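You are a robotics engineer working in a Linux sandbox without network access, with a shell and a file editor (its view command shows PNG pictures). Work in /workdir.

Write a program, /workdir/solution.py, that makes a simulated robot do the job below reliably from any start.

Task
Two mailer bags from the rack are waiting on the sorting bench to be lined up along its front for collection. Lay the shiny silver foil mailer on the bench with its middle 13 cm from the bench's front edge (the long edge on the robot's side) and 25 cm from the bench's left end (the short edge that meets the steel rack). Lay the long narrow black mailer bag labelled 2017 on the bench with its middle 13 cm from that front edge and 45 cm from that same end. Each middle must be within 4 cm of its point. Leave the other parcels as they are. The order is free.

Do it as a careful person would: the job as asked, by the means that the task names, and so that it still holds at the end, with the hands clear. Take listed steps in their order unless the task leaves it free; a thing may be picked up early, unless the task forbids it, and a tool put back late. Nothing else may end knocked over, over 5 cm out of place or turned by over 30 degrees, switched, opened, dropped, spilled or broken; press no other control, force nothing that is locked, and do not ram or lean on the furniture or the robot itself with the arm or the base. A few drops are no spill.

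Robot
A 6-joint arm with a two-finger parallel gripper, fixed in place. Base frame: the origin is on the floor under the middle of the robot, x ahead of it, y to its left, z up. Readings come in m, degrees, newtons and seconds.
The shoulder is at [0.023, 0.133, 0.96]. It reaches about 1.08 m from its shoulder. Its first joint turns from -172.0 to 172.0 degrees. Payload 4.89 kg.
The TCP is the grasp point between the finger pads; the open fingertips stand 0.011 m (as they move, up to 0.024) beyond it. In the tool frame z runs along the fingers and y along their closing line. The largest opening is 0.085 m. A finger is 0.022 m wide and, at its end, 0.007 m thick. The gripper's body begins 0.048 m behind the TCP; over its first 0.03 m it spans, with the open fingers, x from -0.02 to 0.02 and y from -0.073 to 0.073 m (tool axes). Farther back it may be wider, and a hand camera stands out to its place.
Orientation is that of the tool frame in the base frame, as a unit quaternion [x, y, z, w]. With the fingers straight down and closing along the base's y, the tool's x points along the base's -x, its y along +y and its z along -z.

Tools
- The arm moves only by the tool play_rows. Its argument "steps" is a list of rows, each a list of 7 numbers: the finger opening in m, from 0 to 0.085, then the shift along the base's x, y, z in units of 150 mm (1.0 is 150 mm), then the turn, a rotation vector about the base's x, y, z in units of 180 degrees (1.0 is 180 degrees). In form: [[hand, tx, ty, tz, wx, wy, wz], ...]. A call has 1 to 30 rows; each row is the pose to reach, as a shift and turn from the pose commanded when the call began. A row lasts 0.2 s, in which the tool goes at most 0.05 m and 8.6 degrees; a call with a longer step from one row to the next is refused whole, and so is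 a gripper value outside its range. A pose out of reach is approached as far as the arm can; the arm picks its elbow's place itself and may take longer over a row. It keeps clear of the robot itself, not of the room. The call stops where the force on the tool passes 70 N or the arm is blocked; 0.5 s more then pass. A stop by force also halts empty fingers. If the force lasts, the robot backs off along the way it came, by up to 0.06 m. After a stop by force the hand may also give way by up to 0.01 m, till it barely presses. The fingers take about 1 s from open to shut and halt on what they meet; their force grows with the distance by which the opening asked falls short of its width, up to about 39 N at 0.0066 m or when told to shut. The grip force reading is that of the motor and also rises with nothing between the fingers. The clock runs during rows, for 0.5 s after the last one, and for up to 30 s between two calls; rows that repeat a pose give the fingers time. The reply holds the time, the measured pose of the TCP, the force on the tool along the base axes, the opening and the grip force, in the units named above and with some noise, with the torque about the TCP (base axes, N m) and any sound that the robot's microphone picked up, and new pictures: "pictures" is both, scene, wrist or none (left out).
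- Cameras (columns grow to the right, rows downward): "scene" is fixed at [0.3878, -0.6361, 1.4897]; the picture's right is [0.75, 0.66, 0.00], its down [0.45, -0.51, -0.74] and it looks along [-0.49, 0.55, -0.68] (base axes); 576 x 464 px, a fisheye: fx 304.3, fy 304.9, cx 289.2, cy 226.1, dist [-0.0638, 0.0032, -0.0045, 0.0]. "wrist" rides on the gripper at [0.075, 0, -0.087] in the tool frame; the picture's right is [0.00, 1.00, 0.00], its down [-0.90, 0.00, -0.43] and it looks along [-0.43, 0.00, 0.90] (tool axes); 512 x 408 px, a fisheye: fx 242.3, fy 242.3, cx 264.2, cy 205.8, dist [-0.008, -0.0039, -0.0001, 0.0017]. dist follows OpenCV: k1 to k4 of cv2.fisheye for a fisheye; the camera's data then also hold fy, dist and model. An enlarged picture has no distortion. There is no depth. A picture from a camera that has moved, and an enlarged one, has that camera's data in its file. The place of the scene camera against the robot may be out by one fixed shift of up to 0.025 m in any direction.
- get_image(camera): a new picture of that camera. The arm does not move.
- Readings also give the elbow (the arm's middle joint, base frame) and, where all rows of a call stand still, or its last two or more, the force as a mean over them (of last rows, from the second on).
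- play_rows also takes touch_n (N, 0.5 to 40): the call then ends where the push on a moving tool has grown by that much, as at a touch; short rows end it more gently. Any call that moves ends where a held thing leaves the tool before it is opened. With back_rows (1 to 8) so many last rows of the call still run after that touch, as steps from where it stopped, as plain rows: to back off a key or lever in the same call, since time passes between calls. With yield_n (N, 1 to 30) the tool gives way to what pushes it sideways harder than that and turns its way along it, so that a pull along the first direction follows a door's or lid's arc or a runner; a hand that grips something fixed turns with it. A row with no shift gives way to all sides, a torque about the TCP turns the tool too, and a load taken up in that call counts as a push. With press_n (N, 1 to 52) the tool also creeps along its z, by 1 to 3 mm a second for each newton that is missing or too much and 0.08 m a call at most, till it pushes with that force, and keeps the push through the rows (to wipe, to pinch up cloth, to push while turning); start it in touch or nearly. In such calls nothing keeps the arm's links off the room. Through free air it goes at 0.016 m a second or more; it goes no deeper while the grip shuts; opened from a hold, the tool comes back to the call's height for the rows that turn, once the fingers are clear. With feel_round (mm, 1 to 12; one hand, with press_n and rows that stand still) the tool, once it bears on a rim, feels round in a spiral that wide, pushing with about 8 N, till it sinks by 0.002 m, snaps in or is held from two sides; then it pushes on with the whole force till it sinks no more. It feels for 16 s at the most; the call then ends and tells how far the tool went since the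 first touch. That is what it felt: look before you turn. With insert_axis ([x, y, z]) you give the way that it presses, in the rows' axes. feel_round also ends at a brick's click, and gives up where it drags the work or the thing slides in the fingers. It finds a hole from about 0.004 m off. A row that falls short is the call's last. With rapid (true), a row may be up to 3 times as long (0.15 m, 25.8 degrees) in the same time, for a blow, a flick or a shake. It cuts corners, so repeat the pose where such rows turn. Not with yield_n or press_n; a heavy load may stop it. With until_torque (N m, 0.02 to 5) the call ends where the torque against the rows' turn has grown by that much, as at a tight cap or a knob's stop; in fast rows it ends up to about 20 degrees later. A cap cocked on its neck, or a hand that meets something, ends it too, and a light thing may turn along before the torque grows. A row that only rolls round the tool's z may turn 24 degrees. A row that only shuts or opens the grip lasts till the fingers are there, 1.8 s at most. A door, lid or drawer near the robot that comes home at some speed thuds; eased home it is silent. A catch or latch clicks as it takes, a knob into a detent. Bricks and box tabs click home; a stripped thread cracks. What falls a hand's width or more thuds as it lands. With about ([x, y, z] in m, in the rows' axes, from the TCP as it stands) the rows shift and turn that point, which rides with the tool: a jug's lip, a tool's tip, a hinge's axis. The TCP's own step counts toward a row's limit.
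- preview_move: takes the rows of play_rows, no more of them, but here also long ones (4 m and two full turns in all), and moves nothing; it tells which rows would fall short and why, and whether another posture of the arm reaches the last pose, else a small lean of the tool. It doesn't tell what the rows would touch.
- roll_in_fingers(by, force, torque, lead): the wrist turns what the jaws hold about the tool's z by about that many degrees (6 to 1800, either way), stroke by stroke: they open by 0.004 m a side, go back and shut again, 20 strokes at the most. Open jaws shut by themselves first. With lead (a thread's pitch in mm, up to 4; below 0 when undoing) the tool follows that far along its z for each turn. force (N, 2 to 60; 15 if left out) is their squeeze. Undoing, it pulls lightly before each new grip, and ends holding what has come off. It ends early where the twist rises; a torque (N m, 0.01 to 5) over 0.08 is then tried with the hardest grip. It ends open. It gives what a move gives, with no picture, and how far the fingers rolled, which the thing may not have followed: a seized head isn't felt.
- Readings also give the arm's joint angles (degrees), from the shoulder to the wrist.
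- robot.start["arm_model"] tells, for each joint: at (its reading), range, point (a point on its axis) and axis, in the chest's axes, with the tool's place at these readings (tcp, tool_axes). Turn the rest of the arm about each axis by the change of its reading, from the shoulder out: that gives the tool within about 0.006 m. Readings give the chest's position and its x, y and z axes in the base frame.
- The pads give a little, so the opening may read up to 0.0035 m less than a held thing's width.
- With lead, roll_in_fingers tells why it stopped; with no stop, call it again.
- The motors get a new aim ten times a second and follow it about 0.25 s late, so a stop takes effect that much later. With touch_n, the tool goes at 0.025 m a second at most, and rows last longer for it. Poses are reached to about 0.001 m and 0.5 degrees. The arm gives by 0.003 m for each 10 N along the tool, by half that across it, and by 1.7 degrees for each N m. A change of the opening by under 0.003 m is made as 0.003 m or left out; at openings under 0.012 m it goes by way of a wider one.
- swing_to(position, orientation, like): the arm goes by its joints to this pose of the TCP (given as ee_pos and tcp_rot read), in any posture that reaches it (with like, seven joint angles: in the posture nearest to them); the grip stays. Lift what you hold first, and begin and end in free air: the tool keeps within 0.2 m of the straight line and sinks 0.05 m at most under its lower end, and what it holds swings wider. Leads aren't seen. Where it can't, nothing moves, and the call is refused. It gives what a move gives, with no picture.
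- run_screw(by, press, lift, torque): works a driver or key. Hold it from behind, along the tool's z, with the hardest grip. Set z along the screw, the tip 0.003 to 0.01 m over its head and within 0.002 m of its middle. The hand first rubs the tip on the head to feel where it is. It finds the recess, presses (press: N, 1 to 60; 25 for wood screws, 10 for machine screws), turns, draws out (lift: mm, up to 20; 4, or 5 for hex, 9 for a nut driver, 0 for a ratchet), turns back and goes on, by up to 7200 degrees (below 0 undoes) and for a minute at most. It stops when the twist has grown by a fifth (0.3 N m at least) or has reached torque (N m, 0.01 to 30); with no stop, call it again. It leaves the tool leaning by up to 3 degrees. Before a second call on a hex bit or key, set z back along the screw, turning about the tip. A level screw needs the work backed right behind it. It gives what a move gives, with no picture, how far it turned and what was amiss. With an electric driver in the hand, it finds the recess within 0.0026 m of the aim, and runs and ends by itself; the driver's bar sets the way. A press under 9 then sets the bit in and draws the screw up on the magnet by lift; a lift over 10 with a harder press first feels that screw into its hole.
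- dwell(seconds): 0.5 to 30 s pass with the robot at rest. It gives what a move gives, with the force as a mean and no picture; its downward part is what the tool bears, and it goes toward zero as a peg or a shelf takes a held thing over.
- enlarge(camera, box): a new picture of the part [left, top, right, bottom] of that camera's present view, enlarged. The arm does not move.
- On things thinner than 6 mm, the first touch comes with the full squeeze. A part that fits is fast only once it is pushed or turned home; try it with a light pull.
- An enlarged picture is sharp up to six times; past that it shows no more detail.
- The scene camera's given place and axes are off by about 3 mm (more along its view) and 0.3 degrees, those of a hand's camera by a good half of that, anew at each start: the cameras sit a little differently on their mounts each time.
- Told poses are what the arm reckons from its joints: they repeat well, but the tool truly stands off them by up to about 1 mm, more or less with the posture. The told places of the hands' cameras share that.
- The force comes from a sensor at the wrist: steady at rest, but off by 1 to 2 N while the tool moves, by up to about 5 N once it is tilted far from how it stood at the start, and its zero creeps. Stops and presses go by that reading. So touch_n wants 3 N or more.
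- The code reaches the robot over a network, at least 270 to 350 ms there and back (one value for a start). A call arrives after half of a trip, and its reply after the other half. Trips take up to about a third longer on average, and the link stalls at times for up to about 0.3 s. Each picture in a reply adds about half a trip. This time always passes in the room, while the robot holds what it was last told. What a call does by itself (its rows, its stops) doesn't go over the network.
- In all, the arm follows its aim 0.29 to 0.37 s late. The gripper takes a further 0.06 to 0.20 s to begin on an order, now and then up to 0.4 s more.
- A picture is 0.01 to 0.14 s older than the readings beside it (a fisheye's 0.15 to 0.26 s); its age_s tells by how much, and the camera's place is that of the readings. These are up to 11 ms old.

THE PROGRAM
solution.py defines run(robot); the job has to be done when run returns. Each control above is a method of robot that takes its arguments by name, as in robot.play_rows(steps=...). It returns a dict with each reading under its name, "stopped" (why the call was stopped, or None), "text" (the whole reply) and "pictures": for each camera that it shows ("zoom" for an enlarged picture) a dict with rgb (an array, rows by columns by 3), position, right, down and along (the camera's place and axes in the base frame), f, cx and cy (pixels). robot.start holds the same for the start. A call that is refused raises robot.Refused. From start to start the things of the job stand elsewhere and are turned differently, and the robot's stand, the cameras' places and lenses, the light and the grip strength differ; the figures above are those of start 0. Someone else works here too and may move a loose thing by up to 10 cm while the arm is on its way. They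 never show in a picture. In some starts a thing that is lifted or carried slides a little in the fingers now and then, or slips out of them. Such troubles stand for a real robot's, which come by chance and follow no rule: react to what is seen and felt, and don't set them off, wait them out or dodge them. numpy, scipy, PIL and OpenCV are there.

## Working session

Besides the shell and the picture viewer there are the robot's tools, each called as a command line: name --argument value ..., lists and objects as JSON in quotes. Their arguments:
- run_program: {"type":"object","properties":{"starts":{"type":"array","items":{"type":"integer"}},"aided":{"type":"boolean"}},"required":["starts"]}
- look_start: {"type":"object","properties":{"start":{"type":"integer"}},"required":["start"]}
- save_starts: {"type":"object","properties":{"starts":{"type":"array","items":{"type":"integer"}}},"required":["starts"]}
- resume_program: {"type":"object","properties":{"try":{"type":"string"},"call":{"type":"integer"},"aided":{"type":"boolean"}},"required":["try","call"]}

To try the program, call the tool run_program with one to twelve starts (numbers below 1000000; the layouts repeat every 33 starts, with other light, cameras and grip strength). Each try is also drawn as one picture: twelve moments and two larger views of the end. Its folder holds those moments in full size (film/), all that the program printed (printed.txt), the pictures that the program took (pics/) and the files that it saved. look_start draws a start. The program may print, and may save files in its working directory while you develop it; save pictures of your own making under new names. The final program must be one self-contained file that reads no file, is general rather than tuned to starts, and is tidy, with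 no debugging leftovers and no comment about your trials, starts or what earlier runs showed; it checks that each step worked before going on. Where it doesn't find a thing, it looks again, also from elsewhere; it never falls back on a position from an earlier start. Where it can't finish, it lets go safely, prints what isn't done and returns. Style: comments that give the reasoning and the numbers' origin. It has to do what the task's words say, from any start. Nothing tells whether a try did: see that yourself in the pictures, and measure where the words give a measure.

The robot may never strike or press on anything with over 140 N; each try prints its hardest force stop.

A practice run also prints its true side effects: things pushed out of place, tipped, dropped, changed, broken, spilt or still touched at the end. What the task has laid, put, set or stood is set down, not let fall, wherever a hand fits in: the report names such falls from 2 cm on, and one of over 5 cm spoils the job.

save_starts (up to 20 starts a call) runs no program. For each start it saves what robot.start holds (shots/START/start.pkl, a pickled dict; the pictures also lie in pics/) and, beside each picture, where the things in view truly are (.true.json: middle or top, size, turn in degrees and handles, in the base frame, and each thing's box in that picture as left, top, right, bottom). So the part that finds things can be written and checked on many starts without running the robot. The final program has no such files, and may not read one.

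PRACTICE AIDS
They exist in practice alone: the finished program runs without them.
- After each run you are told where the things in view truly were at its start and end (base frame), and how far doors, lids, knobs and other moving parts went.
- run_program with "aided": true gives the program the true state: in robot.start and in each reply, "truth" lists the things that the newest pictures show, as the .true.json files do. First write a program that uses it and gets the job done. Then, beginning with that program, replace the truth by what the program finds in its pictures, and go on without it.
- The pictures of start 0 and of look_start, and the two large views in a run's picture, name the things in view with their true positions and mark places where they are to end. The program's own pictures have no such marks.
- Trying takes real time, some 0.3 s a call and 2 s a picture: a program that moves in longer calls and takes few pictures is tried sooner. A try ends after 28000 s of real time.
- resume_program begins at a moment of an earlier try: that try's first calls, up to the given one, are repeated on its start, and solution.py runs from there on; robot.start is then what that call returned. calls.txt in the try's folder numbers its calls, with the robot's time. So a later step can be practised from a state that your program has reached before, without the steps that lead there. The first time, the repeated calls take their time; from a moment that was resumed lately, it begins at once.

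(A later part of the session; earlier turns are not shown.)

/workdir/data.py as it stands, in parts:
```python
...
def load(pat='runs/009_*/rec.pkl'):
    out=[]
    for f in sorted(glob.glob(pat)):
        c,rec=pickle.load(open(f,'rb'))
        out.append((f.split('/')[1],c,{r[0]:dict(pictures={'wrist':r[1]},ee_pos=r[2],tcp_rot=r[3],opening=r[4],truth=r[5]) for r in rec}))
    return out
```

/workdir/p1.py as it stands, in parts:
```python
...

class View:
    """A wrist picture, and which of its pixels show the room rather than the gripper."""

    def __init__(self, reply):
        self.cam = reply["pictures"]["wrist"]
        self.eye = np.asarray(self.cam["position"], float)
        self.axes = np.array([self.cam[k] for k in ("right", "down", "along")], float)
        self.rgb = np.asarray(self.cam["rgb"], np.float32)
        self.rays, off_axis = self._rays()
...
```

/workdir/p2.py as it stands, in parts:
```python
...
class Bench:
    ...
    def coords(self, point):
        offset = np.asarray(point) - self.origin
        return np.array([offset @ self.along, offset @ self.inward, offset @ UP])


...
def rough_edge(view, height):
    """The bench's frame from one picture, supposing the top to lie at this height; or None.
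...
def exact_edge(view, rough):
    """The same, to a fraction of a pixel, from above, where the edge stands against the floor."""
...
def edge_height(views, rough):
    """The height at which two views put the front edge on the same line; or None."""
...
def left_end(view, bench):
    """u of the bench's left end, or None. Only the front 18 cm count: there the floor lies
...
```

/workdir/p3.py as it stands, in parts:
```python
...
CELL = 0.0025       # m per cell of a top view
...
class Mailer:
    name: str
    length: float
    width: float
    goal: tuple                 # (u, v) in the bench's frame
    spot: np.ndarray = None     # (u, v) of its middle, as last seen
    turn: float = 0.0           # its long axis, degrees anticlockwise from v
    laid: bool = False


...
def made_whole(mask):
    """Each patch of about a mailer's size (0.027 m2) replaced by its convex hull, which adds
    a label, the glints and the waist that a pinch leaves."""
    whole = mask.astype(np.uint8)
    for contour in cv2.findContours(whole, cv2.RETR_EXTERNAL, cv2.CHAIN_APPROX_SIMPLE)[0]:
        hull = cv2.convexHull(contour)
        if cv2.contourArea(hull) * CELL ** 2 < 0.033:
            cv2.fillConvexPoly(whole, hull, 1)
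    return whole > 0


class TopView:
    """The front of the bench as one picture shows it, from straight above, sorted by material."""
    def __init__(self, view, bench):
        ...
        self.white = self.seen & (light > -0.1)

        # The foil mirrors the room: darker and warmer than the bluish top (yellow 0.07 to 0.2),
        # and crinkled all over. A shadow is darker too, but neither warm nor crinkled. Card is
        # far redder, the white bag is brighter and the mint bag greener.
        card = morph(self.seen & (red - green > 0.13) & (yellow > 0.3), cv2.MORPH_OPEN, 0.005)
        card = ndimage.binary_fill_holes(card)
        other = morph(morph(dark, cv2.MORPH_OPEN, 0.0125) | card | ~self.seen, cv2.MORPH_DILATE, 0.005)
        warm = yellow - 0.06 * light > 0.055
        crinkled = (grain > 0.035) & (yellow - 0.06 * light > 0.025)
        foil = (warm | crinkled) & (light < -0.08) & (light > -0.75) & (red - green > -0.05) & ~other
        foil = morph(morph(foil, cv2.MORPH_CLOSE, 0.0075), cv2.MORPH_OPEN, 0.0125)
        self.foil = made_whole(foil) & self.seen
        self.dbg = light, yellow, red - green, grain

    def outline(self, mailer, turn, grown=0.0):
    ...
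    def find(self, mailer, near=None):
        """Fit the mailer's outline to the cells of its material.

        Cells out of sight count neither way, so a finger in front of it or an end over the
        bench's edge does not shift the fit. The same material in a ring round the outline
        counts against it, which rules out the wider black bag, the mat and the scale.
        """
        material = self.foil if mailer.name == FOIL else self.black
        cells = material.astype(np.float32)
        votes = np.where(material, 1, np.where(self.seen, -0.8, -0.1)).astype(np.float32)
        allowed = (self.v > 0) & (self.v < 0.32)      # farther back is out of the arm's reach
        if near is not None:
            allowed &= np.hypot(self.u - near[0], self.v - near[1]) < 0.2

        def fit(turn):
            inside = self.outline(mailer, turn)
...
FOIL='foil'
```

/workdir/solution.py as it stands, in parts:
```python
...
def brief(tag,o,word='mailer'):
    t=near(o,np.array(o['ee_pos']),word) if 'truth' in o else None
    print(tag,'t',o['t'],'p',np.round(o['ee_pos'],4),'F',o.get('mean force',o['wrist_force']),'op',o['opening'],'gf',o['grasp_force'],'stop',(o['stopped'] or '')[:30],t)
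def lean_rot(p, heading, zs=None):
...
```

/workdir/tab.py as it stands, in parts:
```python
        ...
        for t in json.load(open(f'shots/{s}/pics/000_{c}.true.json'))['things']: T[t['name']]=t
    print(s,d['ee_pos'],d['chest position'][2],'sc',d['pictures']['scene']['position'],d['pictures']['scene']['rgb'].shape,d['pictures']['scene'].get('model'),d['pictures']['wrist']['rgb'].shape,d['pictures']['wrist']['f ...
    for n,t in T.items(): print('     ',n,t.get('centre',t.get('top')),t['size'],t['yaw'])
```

View /workdir/pics/a.png

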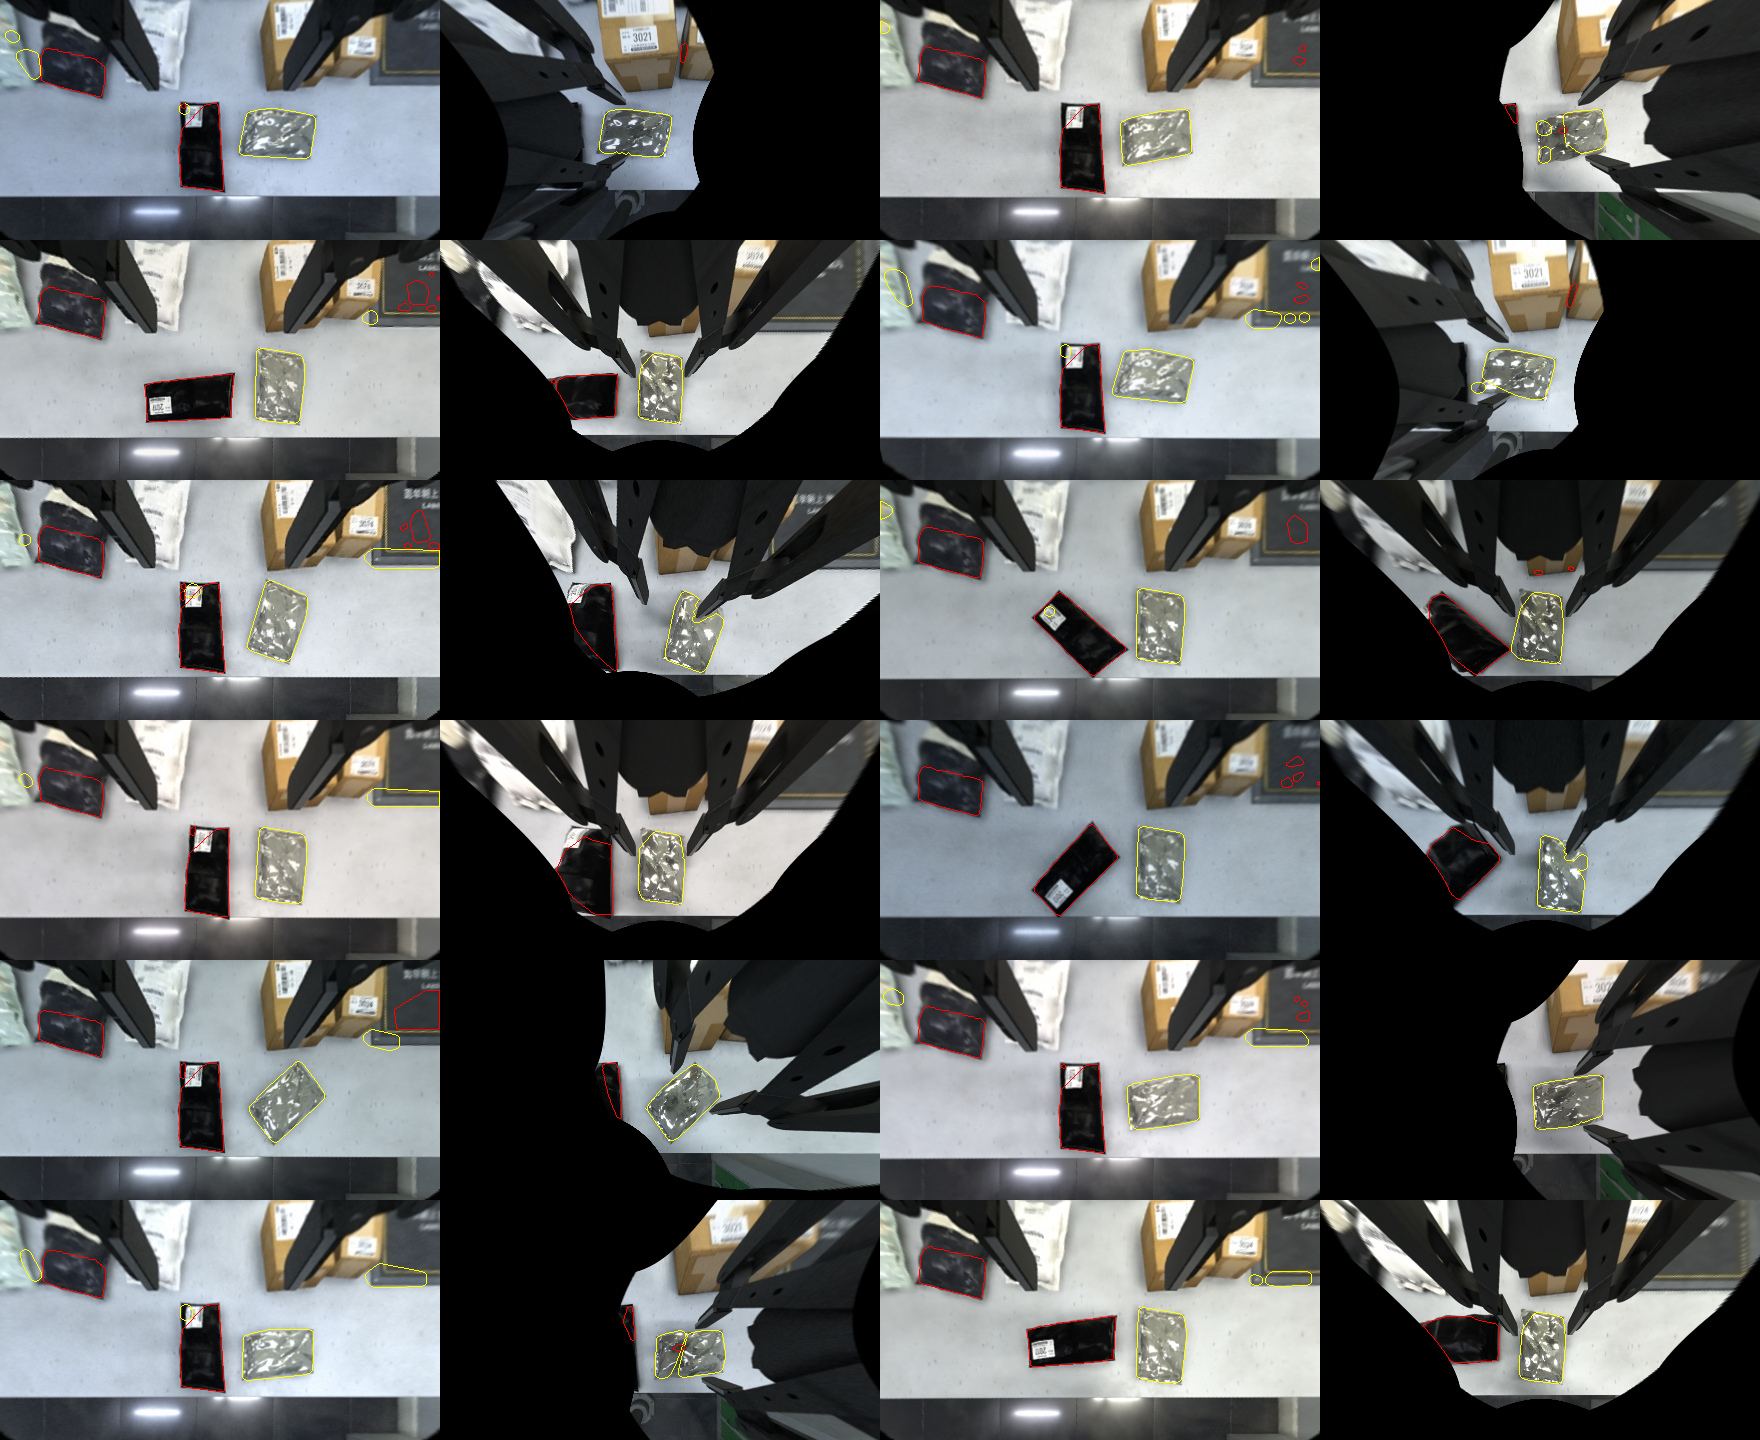

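```bash
cd /workdir; cat > main.py <<'E'
"""Line up the foil mailer and the long black mailer along the front of the sorting bench.

Everything is found with the wrist camera: first the bench's front edge, height and left end,
then the two mailers. Both are wider than the jaws but soft, so each is taken by gathering its
middle between the fingers, carried low, set down square to the edge and measured again.
"""
from dataclasses import dataclass

import cv2
import numpy as np
from scipy import ndimage
from scipy.spatial.transform import Rotation

UP = np.array([0.0, 0.0, 1.0])

OPEN = 0.085        # the jaws' largest opening
PINCH = 0.015       # a mailer's gathered middle; squeezed flat, the film creeps out of the pads

# Heights of the TCP over the bench's top. The open fingertips are 0.011 m lower, the shut
# ones 0.024 m; the mailers are up to 0.05 m high and the boxes behind them 0.07 m.
SURVEY = 0.30       # half a metre of bench to either side is in view
HOVER = 0.17        # clear of all parcels, with one mailer and its surroundings in view
LAST_LOOK = 0.075   # the fingertips just clear a mailer
GRIP = 0.021        # the fingertips press the mailer's flanks down and sweep the top as they shut
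RELEASE = 0.033     # a held mailer lies on the top again
CARRY = 0.058       # it hangs about 0.04 m under the TCP, so it just clears the top
CARRY_OVER = 0.105  # and here it clears the other mailer

ACCEPT = 0.02       # of the 0.04 m allowed; the rest is kept for the error of measuring
TRIES = 6           # grips per mailer


class GiveUp(Exception):
    """The job cannot be finished; the message says why."""


# ---------------------------------------------------------------- pictures

E
python3 - <<'E'
p1=open('/workdir/p1.py').read(); p1=p1[p1.index('class View'):]
p2=open('/workdir/p2.py').read()
p3=open('/workdir/p3.py').read(); p3=p3[:p3.index('\nFOIL=')]
p3=p3.replace('''    """Each patch of about a mailer's size (0.027 m2) replaced by its convex hull, which adds
    a label, the glints and the waist that a pinch leaves."""''','''    """Each patch of up to a mailer's size (0.027 m2) filled out to its enclosing rectangle, or
    its hull if it is no such shape. That adds a label, glints and the waist left by a pinch."""''')
p3=p3.replace('''        hull = cv2.convexHull(contour)
        if cv2.contourArea(hull) * CELL ** 2 < 0.033:
            cv2.fillConvexPoly(whole, hull, 1)
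''','''        hull = cv2.convexHull(contour)
        box = np.rint(cv2.boxPoints(cv2.minAreaRect(hull))).astype(np.int32)
        area = cv2.contourArea(hull)
        if area * CELL ** 2 < 0.033:
            cv2.fillConvexPoly(whole, box if area > 0.78 * cv2.contourArea(box) else hull, 1)
''')
p3=p3.replace("warm = yellow - 0.06 * light > 0.055","warm = (yellow - 0.06 * light > 0.055) & (light > -0.6)")
p3=p3.replace(" & (light > -0.75)","").replace("        self.dbg = light, yellow, red - green, grain\n","")
p3=p3.replace("mailer.name == FOIL","mailer.shiny").replace("    width: float\n","    width: float\n    shiny: bool\n")
open('/workdir/main.py','a').write(p1+p2+p3)
E
cat >> main.py <<'E'


# ---------------------------------------------------------------- the arm

class Arm:
    """Straight moves of the TCP, with the fingers down as far as the arm's reach allows."""

    def __init__(self, robot):
        self.robot = robot
        self.reply = robot.start
        self.opening = OPEN
        # The link lengths, from the joints' places in the arm's model.
        model = robot.start["arm_model"]
        point = np.array(model["point"]) + robot.start["chest position"]
        tcp = np.array(model["tcp"]) + robot.start["chest position"]
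        across = np.array(model["axis"][1])

        def in_plane(vector):
            return np.linalg.norm(vector - across * (vector @ across))

        self.shoulder = point[0]
        self.sideways = abs((tcp - point[0]) @ across)
        self.wrist = in_plane(point[6] - point[5]) if False else abs(np.cross(across, UP) @ (point[6] - point[4]))
        self.tool = point[4][2] - tcp[2]
        # 8 mm short of full stretch leaves the elbow bent by 15 degrees.
        self.stretch = in_plane(point[3] - point[1]) + in_plane(point[4] - point[3]) - 0.008

    @property
    def position(self):
        return np.array(self.reply["ee_pos"], float)

    def orientation(self, position, heading):
        """Fingers down, the camera facing `heading` (degrees from x) and the jaws closing across
        it, leaning outward by the least angle that brings `position` within reach; or None."""
        x, y, z = position - self.shoulder
        out = np.sqrt(x * x + y * y - self.sideways ** 2)
        bearing = np.arctan2(y, x) - np.arctan2(self.sideways, out)
        for lean in np.radians(np.arange(0, 40, 0.5)):
            sin, cos = np.sin(lean), np.cos(lean)
            if np.hypot(out - self.wrist * cos - self.tool * sin,
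                        z - self.wrist * sin + self.tool * cos) <= self.stretch:
                return (Rotation.from_rotvec(lean * np.array([np.sin(bearing), -np.cos(bearing), 0]))
                        * Rotation.from_euler("yz", [180, heading], degrees=True))
        return None

    def follow(self, waypoints, step=0.04, settle=0, **options):
        """Go through (position, heading) waypoints by rows of at most `step` m and 7 degrees.

        Returns False if the robot ended the move early. Rows count from the commanded pose,
        which is not told; the measured one stands in for it.
        """
        poses = [(self.position, Rotation.from_quat(self.reply["tcp_rot"]))]
        for position, heading in waypoints:
            start, begin = poses[-1]
            end = self.orientation(position, heading)
            if end is None:
                raise GiveUp("a place that the hand had to go to is out of reach")
            turn = (end * begin.inv()).as_rotvec()
            count = int(max(np.linalg.norm(position - start) / step,
                            np.linalg.norm(turn) / np.radians(7 * min(1, step / 0.04)))) + 1
            poses += [(start + (position - start) * part, Rotation.from_rotvec(turn * part) * begin)
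                      for part in np.arange(1, count + 1) / count]
        poses += poses[-1:] * settle
        for first in range(0, len(poses) - 1, 30):
            (start, begin), *chunk = poses[first:first + 31]
            rows = [[self.opening, *((position - start) / 0.15).tolist(),
                     *((rotation * begin.inv()).as_rotvec() / np.pi).tolist()]
                    for position, rotation in chunk]
            self.reply = self.robot.play_rows(steps=rows, **options)
            if self.reply["stopped"]:
                return False
        return True

    def set_jaws(self, opening):
        """A first row that only works the jaws lasts till they are there; a second steadies them."""
        self.opening = opening
        self.reply = self.robot.play_rows(steps=[[opening, 0, 0, 0, 0, 0, 0]] * 2)

    def look(self):
        """A picture at rest: two still rows outlast the arm's lag and the picture's age."""
        self.reply = self.robot.play_rows(steps=[[self.opening, 0, 0, 0, 0, 0, 0]] * 2, pictures="wrist")
        return View(self.reply)


# ---------------------------------------------------------------- the job

class Job:
    def __init__(self, robot):
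        self.arm = Arm(robot)
        self.start_view = View(robot.start)
        self.bench = None
        self.turn = 0.0     # the hand's heading, degrees anticlockwise from v
        # Goals from the task; sizes are those of the bags' outlines seen from above.
        self.foil = Mailer("silver foil mailer", 0.19, 0.113, True, (0.25, 0.13))
        self.black = Mailer("black mailer 2017", 0.228, 0.108, False, (0.45, 0.13))
        self.mailers = (self.foil, self.black)

    def here(self):
        return self.bench.coords(self.arm.position)

    def move(self, *waypoints, **options):
        """Go through waypoints (u, v, h, turn) of the bench's frame."""
        facing = np.degrees(np.arctan2(self.bench.inward[1], self.bench.inward[0]))
        self.turn = waypoints[-1][3]
        return self.arm.follow([(self.bench.point(u, v, h), facing + turn) for u, v, h, turn in waypoints],
                               **options)

    def look_from(self, u, v, h, turn=0.0):
        """Take a picture from there, rising clear of the parcels first."""
        now = self.here()
        waypoints = [(u, v, h, turn)]
        if now[2] < HOVER - 0.02:
            waypoints.insert(0, (now[0], now[1], HOVER, self.turn))
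        if not self.move(*waypoints):
            raise GiveUp(f"the arm was stopped on its way ({self.arm.reply['stopped']})")
        return self.arm.look()

    # ---- finding the bench

    def first_sight_of_bench(self):
        """A rough frame. The height supposed here, a usual workbench's, is measured next."""
        bench = rough_edge(self.start_view, 0.8)
        bearings = [45, 20, 70, 0]      # round the side to which the arm stands at the start
        while bench is None:
            if not bearings:
                raise GiveUp("the bench was not found")
            bearing = bearings.pop(0)
            position = np.array([0.62 * np.cos(np.radians(bearing)), 0.62 * np.sin(np.radians(bearing)), 1.1])
            self.arm.follow([(position, bearing)])
            bench = rough_edge(self.arm.look(), 0.8)
        return bench

    def measure_bench(self):
        """Put the frame's origin at the top's front left corner."""
        self.bench = self.first_sight_of_bench()
        # The camera is 0.075 m behind the TCP. Right above the edge it gives the edge's line
        # whatever the height; lower and farther in it gives the height.
        for u in (-0.1, -0.2, 0.0):
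            above = self.look_from(u, 0.09, SURVEY)
            edge = exact_edge(above, self.bench) or rough_edge(above, self.bench.origin[2])
            if edge is None:
                continue
            self.bench = edge
            height = edge_height((above, self.look_from(u, 0.17, HOVER)), self.bench)
            if height is None or abs(height - self.bench.origin[2]) > 0.1:
                continue
            self.bench.origin[2] = height
            self.bench = exact_edge(above, self.bench) or self.bench
            end = left_end(above, self.bench)
            if end is not None:
                self.bench.origin = self.bench.point(end, 0)
                return
        raise GiveUp("the bench's front left corner could not be measured")

    # ---- finding the mailers

    def sight(self, top, mailer):
        """Note where this view shows the mailer, if it shows it well."""
        found = top.find(mailer)
        if found.seen < 0.75 or found.score < 0.45:
            return False
        # At first sight it must also show its label, or the foil its glints.
        if mailer.spot is None and found.label < 0.025:
            return False
        mailer.spot, mailer.turn = found.spot, found.turn
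        return True

    def survey(self, *places):
        """Look from above at these places along the bench till both mailers have been seen."""
        missing = list(self.mailers)
        for u, v in places:
            top = TopView(self.look_from(u, v, SURVEY), self.bench)
            missing = [mailer for mailer in missing if not self.sight(top, mailer)]
            if not missing:
                break
        return missing

    def search(self, first):
        return self.survey((first, 0.1), (0.7, 0.1), (0.35, 0.1), (0.95, 0.06), (0.55, 0.2), (0.85, 0.16))

    # ---- moving a mailer

    def hand_turn(self, mailer):
        """The jaws close across the mailer's width; of the two headings, the one nearer to v."""
        return (mailer.turn + 90) % 180 - 90

    def still_there(self, mailer, tolerance):
        found = TopView(self.arm.look(), self.bench).find(mailer, near=mailer.spot)
        return (found.filled > 0.6 * found.seen and np.linalg.norm(found.spot - mailer.spot) < tolerance)

    def close_in(self, mailer):
        """Press the open fingers onto the mailer's middle. It can be moved while the hand is on
        its way, so it is looked at from close above, at the last moment and once in touch."""
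        for _ in range(4):
            aim = mailer.spot
            top = TopView(self.look_from(*aim, HOVER, self.hand_turn(mailer)), self.bench)
            if not self.sight(top, mailer):
                return False
            for other in self.mailers:
                if other is not mailer:
                    self.sight(top, other)
            if np.linalg.norm(mailer.spot - aim) > 0.04:
                continue
            turn = self.hand_turn(mailer)
            if abs(turn - self.turn) > 150:
                turn -= 180 * np.sign(turn)
            self.move((*mailer.spot, HOVER - 0.03, turn), (*mailer.spot, LAST_LOOK, turn), step=0.025)
            if not self.still_there(mailer, 0.02):
                continue
            self.move((*mailer.spot, GRIP, turn), step=0.005, touch_n=12)
            if self.here()[2] < GRIP + 0.03 and self.still_there(mailer, 0.03):
                return True
        return False

    def holding(self):
        """The gathered film presses back with 3 N and more; empty jaws read under 1 N."""
        return self.arm.reply["grasp_force"] > 1.5

    def route(self, mailer):
        """Waypoints to the goal: off the parcels behind first, then along the front strip while
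        turning square. Low all the way, so that a slip is no fall, except over the other mailer."""
        start, goal = self.here()[:2], np.array(mailer.goal)
        lane = np.array([start[0], min(start[1], goal[1])])
        poses = [(*spot, self.turn) for spot in np.linspace(start, lane, 2 + int((start[1] - lane[1]) / 0.02))]
        count = 2 + int(max(np.linalg.norm(goal - lane) / 0.02, abs(self.turn) / 4))
        poses += [(*(lane + (goal - lane) * part), self.turn * (1 - part)) for part in np.linspace(0, 1, count)[1:]]

        def box(thing, u, v, turn, margin):
            return (1000 * u, 1000 * v), (1000 * (thing.width + margin), 1000 * (thing.length + margin)), turn

        other = self.black if mailer is self.foil else self.foil
        obstacle = box(other, *other.spot, other.turn, 0)
        over = np.array([cv2.rotatedRectangleIntersection(box(mailer, *pose, 0.01), obstacle)[0] != 0
                         for pose in poses])
        # Ramps of 16 mm a waypoint lead up to and down from the high stretch.
        distance = ndimage.distance_transform_edt(~over) if over.any() else np.full(len(over), np.inf)
        heights = np.maximum(CARRY, CARRY_OVER - 0.016 * distance)
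        return [(u, v, h, turn) for (u, v, turn), h in zip(poses, heights)]

    def carry(self, mailer):
        """Pinch the mailer, take it to its goal and set it down. False if it got away."""
        self.arm.set_jaws(PINCH)
        if not self.holding():
            return False
        route = self.route(mailer)
        if not (self.move(route[0], step=0.012) and self.holding()):
            return False
        if not (self.move(*route[1:], step=0.03) and self.holding()):
            return False
        self.move((*mailer.goal, RELEASE, 0.0), step=0.005, touch_n=8)
        return self.holding()

    def let_go(self):
        """Open the jaws, but only low down, in case they still hold something; then rise."""
        u, v, h = self.here()
        if self.arm.opening < OPEN:
            if h > RELEASE + 0.012:
                self.move((u, v, RELEASE, self.turn), step=0.005, touch_n=4)
            self.arm.set_jaws(OPEN)
        if h < HOVER - 0.02:
            self.move((u, v, LAST_LOOK, self.turn), step=0.012)

    def in_place(self, mailer):
        """Near its point, and square enough (25 degrees) to stay off its neighbour."""
        return np.linalg.norm(mailer.spot - mailer.goal) <= ACCEPT and abs(self.hand_turn(mailer)) <= 25

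    def lay_mailers(self):
        """The foil goes first: its point is the farther, so nothing passes over a laid mailer."""
        tries = {mailer.name: 0 for mailer in self.mailers}
        missing = self.search(0.7)
        while True:
            for mailer in self.mailers:
                mailer.laid = mailer.laid and mailer not in missing and self.in_place(mailer)
            if missing:
                raise GiveUp(f"the {missing[0].name} was not found")
            waiting = [m for m in self.mailers if not m.laid and tries[m.name] < TRIES]
            if not waiting:
                return
            mailer = waiting[0]
            tries[mailer.name] += 1
            mailer.laid = self.close_in(mailer) and self.carry(mailer)
            self.let_go()
            missing = self.search(np.clip(self.here()[0] + 0.1, 0.35, 0.85) if not all(m.laid for m in self.mailers) else 0.35)


def run(robot):
    job = Job(robot)
    try:
        job.measure_bench()
        job.lay_mailers()
    except (GiveUp, robot.Refused) as trouble:
        print(f"Stopped early: {trouble}.")
        if job.bench is not None:
            job.let_go()
    for mailer in job.mailers:
        if mailer.laid:
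            print(f"The {mailer.name} lies {100 * mailer.spot[1]:.1f} cm from the front edge "
                  f"and {100 * mailer.spot[0]:.1f} cm from the left end.")
        else:
            print(f"Not done: the {mailer.name} is not laid at its point.")
E
sed -i 's/self.wrist = in_plane(point\[6\] - point\[5\]) if False else abs/self.wrist = abs/' main.py
cat > dbg.py <<'E'


# ======== development logging only
import pickle as _pk, time as _time
_run = run
_LOG = []
def _say(*a): print(*a, flush=True)
def _wrap(cls, name, show):
    f = getattr(cls, name)
    def g(self, *a, **k):
        r = f(self, *a, **k); show(self, r, a, k); return r
    setattr(cls, name, g)
def _st(j):
    r = j.arm.reply
    return f"t{r['t']} at{np.round(j.here()*1000).astype(int)} op{r['opening']*1000:.1f} gf{r['grasp_force']} Fz{r.get('mean force', r['wrist_force'])[2]} {(r['stopped'] or '')[:70]} {r.get('sound','')}"
_wrap(TopView, 'find', lambda s, r, a, k: _say(f"    find {a[0].name[:6]} {np.round(r.spot*1000).astype(int)} {r.turn} sc{r.score:.2f} sn{r.seen:.2f} fl{r.filled:.2f} lb{r.label:.3f}", 'near' if k else ''))
_wrap(Job, 'move', lambda s, r, a, k: _say('  move', _st(s)))
_wrap(Job, 'holding', lambda s, r, a, k: _say('  HOLD', r, _st(s)))
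_wrap(Job, 'close_in', lambda s, r, a, k: _say('CLOSE_IN', a[0].name, r))
_wrap(Job, 'carry', lambda s, r, a, k: _say('CARRY', a[0].name, r))
_wrap(Job, 'measure_bench', lambda s, r, a, k: _say('BENCH', *np.round(s.bench.origin, 4), *np.round(s.bench.inward, 4)))
_wrap(Arm, 'look', lambda s, r, a, k: _LOG.append({k: v for k, v in s.reply.items() if k != 'text'}))
def run(robot):
    try: _run(robot)
    finally: _pk.dump(_LOG, open('log.pkl', 'wb'))
E
cat main.py dbg.py > solution.py; python3 - <<'E'
import pickle,main,numpy as np
class R: pass
for s in (0,4,8):
    r=R(); r.start=pickle.load(open(f'shots/{s}/start.pkl','rb')); a=main.Arm(r); print(a.shoulder,a.sideways,a.wrist,a.tool,a.stretch)
print(a.orientation(np.array([.5,.3,1.]),45).as_quat(), a.orientation(np.array([.95,.38,.8]),45).apply([0,0,1]))
E
```

```text
[ 6.01e-02 -2.00e-04  9.60e-01] 0.13391519999999998 0.10004524000000008 0.2419 0.8090593769208162
[5.990e-02 2.000e-04 9.602e-01] 0.13442659999999998 0.09994371 0.24200000000000021 0.8090824051757439
[0.0601 0.     0.9602] 0.13408663 0.10003830999999999 0.242 0.8089529944717804
[-3.82683432e-01  9.23879533e-01  2.34326020e-17  5.65713056e-17] [ 0.21712465  0.05882059 -0.97437006]
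```

run_program --starts '[4,9,27]'

```text
start 4: the program ran to its end; ended at 182 s after 81 calls; force stops 0; side effects: none; picture: runs/010_start4/film.png
truly, at the start (base frame, m): foil mailer middle [0.934, 0.378, 0.799], turned 143.0 degrees; sorting bench front top [0.894, 0.329, 0.78], turned -45.0 degrees; mailer bag middle [0.756, 0.469, 0.805], turned 45.0 degrees
truly, at the end (base frame, m): foil mailer middle [0.482, 0.749, 0.795]; sorting bench front top [0.894, 0.329, 0.78], turned -45.0 degrees; mailer bag middle [0.616, 0.612, 0.796]; mailer bag middle [0.704, 0.868, 0.809], turned -45.0 degrees; mailer bag middle [0.863, 0.737, 0.807], turned -45.0 degrees
truly, parts that move: flat kitchen scale tare button slides from 0 (shut) to 2 (open) mm: -0 at the start, -0 to -0 on the way, -0 at the end
50 130  75] op85.2 gf0.1 Fz0.4  
  move t112.4 at[351 100 300] op85.2 gf0.1 Fz-0.1  
    find silver [258 133] 4 sc0.93 sn1.00 fl0.96 lb0.136 
    find black  [650 125] 0 sc0.95 sn1.00 fl0.97 lb0.094 
  move t117.2 at[650 125 170] op85.2 gf0.0 Fz-0.1  
    find black  [645 123] 4 sc0.94 sn0.99 fl0.96 lb0.067 
    find silver [270 135] 10 sc0.71 sn0.85 fl0.78 lb0.098 
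  move t121.4 at[645 123  75] op85.2 gf0.0 Fz-0.1  
    find black  [645 108] 4 sc0.88 sn0.93 fl0.91 lb0.038 near
  move t126.7 at[646 124  26] op85.5 gf0.4 Fz7.8  
    find black  [646 108] 4 sc0.73 sn0.76 fl0.75 lb0.001 near
CLOSE_IN black mailer 2017 True
  HOLD True t132.2 at[647 124  30] op20.4 gf15.3 Fz14.09  
  move t134.2 at[646 123  49] op18.5 gf9.3 Fz-1.0  
  HOLD True t134.2 at[646 123  49] op18.5 gf9.3 Fz-1.0  
  move t137.4 at[449 130  57] op17.5 gf8.6 Fz-1.4  
  HOLD True t137.4 at[449 130  57] op17.5 gf8.6 Fz-1.4  
  move t139.5 at[451 131  36] op17.2 gf7.0 Fz4.4  
  HOLD True t139.5 at[451 131  36] op17.2 gf7.0 Fz4.4  
CARRY black mailer 2017 True
  move t145.1 at[450 130  72] op84.8 gf0.0 Fz-1.4  
  move t147.7 at[350 100 301] op84.8 gf0.0 Fz-0.4  
    find silver [258 133] 4 sc0.92 sn1.00 fl0.96 lb0.124 
    find black  [490 113] -34 sc0.87 sn0.98 fl0.92 lb0.116 
  move t151.8 at[491 112 170] op84.8 gf0.1 Fz-0.5  
    find black  [483 115] -30 sc0.88 sn0.98 fl0.93 lb0.068 
    find silver [261 135] 6 sc0.92 sn0.99 fl0.95 lb0.053 
  move t155.9 at[483 115  74] op84.8 gf0.0 Fz0.1  
    find black  [483 113] -30 sc0.87 sn0.97 fl0.92 lb0.064 near
  move t161.0 at[484 115  21] op84.8 gf0.7 Fz0.3  
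    find black  [486 118] -30 sc0.65 sn0.70 fl0.69 lb0.006 near
CLOSE_IN black mailer 2017 True
  HOLD True t167.1 at[485 116  27] op17.2 gf7.2 Fz8.2  
  move t168.7 at[484 115  52] op16.8 gf5.6 Fz-1.6  
  HOLD True t168.7 at[484 115  52] op16.8 gf5.6 Fz-1.6  
  move t171.5 at[450 130  58] op16.8 gf5.8 Fz-1.0  
  HOLD True t171.5 at[450 130  58] op16.8 gf5.8 Fz-1.0  
  move t173.7 at[450 130  33] op16.8 gf5.7 Fz0.0  
  HOLD True t173.7 at[450 130  33] op16.8 gf5.7 Fz0.0  
CARRY black mailer 2017 True
  move t178.0 at[450 130  75] op85.2 gf0.0 Fz-0.5  
  move t180.6 at[350  99 300] op85.2 gf0.1 Fz-0.5  
    find silver [257 133] 4 sc0.91 sn1.00 fl0.95 lb0.120 
    find black  [452 128] -6 sc0.90 sn1.00 fl0.96 lb0.125 
The silver foil mailer lies 13.3 cm from the front edge and 25.7 cm from the left end.
The black mailer 2017 lies 12.8 cm from the front edge and 45.2 cm from the left end.

start 9: the program ran to its end; ended at 101 s after 43 calls; force stops 0; side effects: none; picture: runs/010_start9/film.png
truly, at the start (base frame, m): foil mailer middle [0.828, 0.263, 0.799], turned 45.0 degrees; sorting bench front top [0.824, 0.258, 0.78], turned -45.0 degrees; mailer bag middle [0.673, 0.412, 0.805], turned 143.0 degrees
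truly, at the end (base frame, m): foil mailer middle [0.407, 0.684, 0.795]; sorting bench front top [0.824, 0.258, 0.78], turned -45.0 degrees; mailer bag middle [0.549, 0.544, 0.796]; mailer bag middle [0.633, 0.797, 0.809], turned -45.0 degrees; mailer bag middle [0.793, 0.667, 0.807], turned -45.0 degrees
lver [846 130] -4 sc0.91 sn1.00 fl0.95 lb0.109 near
  move t28.1 at[846 130  24] op86.1 gf1.9 Fz5.3  
    find silver [842 130] 0 sc0.69 sn0.79 fl0.75 lb0.085 near
CLOSE_IN silver foil mailer True
  HOLD True t33.5 at[846 131  28] op14.8 gf5.8 Fz11.09  
  move t35.1 at[845 130  51] op14.5 gf4.5 Fz-0.6  
  HOLD True t35.1 at[845 130  51] op14.5 gf4.5 Fz-0.6  
  move t43.1 at[250 130  58] op14.5 gf4.9 Fz-0.7  
  HOLD True t43.1 at[250 130  58] op14.5 gf4.9 Fz-0.7  
  move t45.2 at[251 130  34] op14.5 gf4.7 Fz0.2  
  HOLD True t45.2 at[251 130  34] op14.5 gf4.7 Fz0.2  
CARRY silver foil mailer True
  move t49.3 at[250 130  76] op85.3 gf0.1 Fz0.0  
  move t51.8 at[350 100 299] op85.3 gf0.1 Fz0.0  
    find silver [251 130] 2 sc0.92 sn1.00 fl0.95 lb0.038 
    find black  [628 123] -80 sc0.89 sn1.00 fl0.94 lb0.102 
  move t57.9 at[629 123 170] op85.3 gf0.0 Fz0.4  
    find black  [624 120] -80 sc0.94 sn1.00 fl0.96 lb0.045 
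    find silver [4 0] 38 sc-0.05 sn0.00 fl0.00 lb0.000 
  move t62.5 at[624 120  75] op85.3 gf0.2 Fz-0.3  
    find black  [687  75] -80 sc0.59 sn0.72 fl0.66 lb0.050 near
  move t66.0 at[624 120 170] op85.3 gf0.1 Fz-0.4  
    find black  [689  75] -78 sc0.90 sn0.96 fl0.93 lb0.059 
    find silver [-1  0] 38 sc-0.05 sn0.00 fl0.00 lb0.000 
  move t69.3 at[690  74 170] op85.3 gf0.1 Fz0.6  
    find black  [688  75] -80 sc0.93 sn0.99 fl0.96 lb0.040 
    find silver [65  0] 38 sc-0.05 sn-0.00 fl-0.00 lb-0.000 
  move t73.2 at[688  75  75] op85.3 gf0.0 Fz0.2  
    find black  [693  73] -80 sc0.95 sn0.98 fl0.96 lb0.010 near
  move t78.1 at[688  76  24] op86.4 gf2.5 Fz6.0  
    find black  [690  73] -82 sc0.67 sn0.74 fl0.72 lb0.004 near
CLOSE_IN black mailer 2017 True
  HOLD True t83.0 at[689  76  28] op17.1 gf10.5 Fz12.28  
  move t84.7 at[688  75  50] op16.5 gf6.0 Fz-1.2  
  HOLD True t84.7 at[688  75  50] op16.5 gf6.0 Fz-1.2  
  move t90.0 at[450 130  59] op15.9 gf5.6 Fz-1.3  
  HOLD True t90.0 at[450 130  59] op15.9 gf5.6 Fz-1.3  
  move t92.1 at[450 130  35] op15.9 gf4.3 Fz3.0  
  HOLD True t92.1 at[450 130  35] op15.9 gf4.3 Fz3.0  
CARRY black mailer 2017 True
  move t96.8 at[450 131  72] op85.3 gf0.0 Fz-0.4  
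  move t99.4 at[349 100 300] op85.3 gf0.1 Fz-0.4  
    find silver [251 130] 2 sc0.92 sn1.00 fl0.95 lb0.022 
    find black  [446 130] -2 sc0.59 sn1.00 fl0.79 lb0.034 
The silver foil mailer lies 13.0 cm from the front edge and 25.1 cm from the left end.
The black mailer 2017 lies 13.0 cm from the front edge and 44.6 cm from the left end.

start 27: the program ran to its end; ended at 115 s after 48 calls; force stops 0; side effects: none; picture: runs/010_start27/film.png
truly, at the start (base frame, m): foil mailer middle [0.864, 0.298, 0.799], turned 45.0 degrees; sorting bench front top [0.859, 0.293, 0.78], turned -45.0 degrees; mailer bag middle [0.706, 0.44, 0.805], turned 179.0 degrees
truly, at the end (base frame, m): foil mailer middle [0.446, 0.714, 0.795]; sorting bench front top [0.859, 0.293, 0.78], turned -45.0 degrees; mailer bag middle [0.582, 0.581, 0.796]; mailer bag middle [0.668, 0.833, 0.809], turned -45.0 degrees; mailer bag middle [0.828, 0.702, 0.807], turned -45.0 degrees
.8 at[730 130  75] op85.3 gf0.0 Fz-0.2  
  move t44.3 at[830 100 300] op85.3 gf0.0 Fz-0.4  
    find silver [786 118] -24 sc0.94 sn1.00 fl0.97 lb0.065 
    find black  [618 118] -40 sc0.94 sn0.99 fl0.96 lb0.061 
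  move t48.1 at[786 118 170] op85.3 gf0.0 Fz0.9  
    find silver [785 118] -24 sc0.93 sn1.00 fl0.96 lb0.060 
    find black  [615 118] -42 sc0.94 sn0.99 fl0.97 lb0.063 
  move t51.9 at[785 118  75] op85.3 gf0.1 Fz-0.3  
    find silver [784 118] -24 sc0.93 sn1.00 fl0.96 lb0.083 near
  move t56.9 at[785 117  21] op85.3 gf0.4 Fz1.6  
    find silver [781 120] -26 sc0.69 sn0.77 fl0.74 lb0.056 near
CLOSE_IN silver foil mailer True
  HOLD True t62.6 at[786 118  28] op17.7 gf8.5 Fz9.64  
  move t64.4 at[785 117  66] op16.1 gf3.7 Fz-0.8  
  HOLD True t64.4 at[785 117  66] op16.1 gf3.7 Fz-0.8  
  move t70.9 at[250 130  57] op16.1 gf4.3 Fz0.1  
  HOLD True t70.9 at[250 130  57] op16.1 gf4.3 Fz0.1  
  move t72.8 at[250 130  34] op15.6 gf4.0 Fz0.6  
  HOLD True t72.8 at[250 130  34] op15.6 gf4.0 Fz0.6  
CARRY silver foil mailer True
  move t76.9 at[250 130  76] op85.3 gf0.1 Fz-0.3  
  move t79.5 at[351 100 300] op85.3 gf0.0 Fz0.2  
    find silver [255 130] 2 sc0.89 sn1.00 fl0.94 lb0.034 
    find black  [618 113] -38 sc0.91 sn0.99 fl0.94 lb0.107 
  move t84.1 at[617 112 170] op85.3 gf0.0 Fz0.7  
    find black  [618 113] -38 sc0.89 sn0.98 fl0.93 lb0.067 
    find silver [20  0] 38 sc-0.05 sn0.00 fl-0.00 lb-0.000 
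  move t88.1 at[618 113  75] op85.3 gf0.1 Fz0.2  
    find black  [617 115] -40 sc0.92 sn0.98 fl0.95 lb0.071 near
  move t93.0 at[617 113  24] op86.8 gf2.6 Fz6.4  
    find black  [617 113] -40 sc0.68 sn0.75 fl0.72 lb0.075 near
CLOSE_IN black mailer 2017 True
  HOLD True t99.5 at[619 114  29] op17.7 gf9.2 Fz13.62  
  move t101.0 at[618 113  49] op16.4 gf6.3 Fz-1.1  
  HOLD True t101.0 at[618 113  49] op16.4 gf6.3 Fz-1.1  
  move t104.2 at[450 130  59] op16.4 gf5.4 Fz-1.1  
  HOLD True t104.2 at[450 130  59] op16.4 gf5.4 Fz-1.1  
  move t106.4 at[450 130  35] op16.9 gf5.3 Fz2.5  
  HOLD True t106.4 at[450 130  35] op16.9 gf5.3 Fz2.5  
CARRY black mailer 2017 True
  move t110.6 at[450 130  76] op85.3 gf0.1 Fz0.4  
  move t113.1 at[350 100 299] op85.3 gf0.1 Fz-0.2  
    find silver [258 128] 2 sc0.90 sn1.00 fl0.95 lb0.022 
    find black  [448 130] -2 sc0.54 sn1.00 fl0.76 lb0.026 
The silver foil mailer lies 12.8 cm from the front edge and 25.8 cm from the left end.
The black mailer 2017 lies 13.0 cm from the front edge and 44.8 cm from the left end.
```

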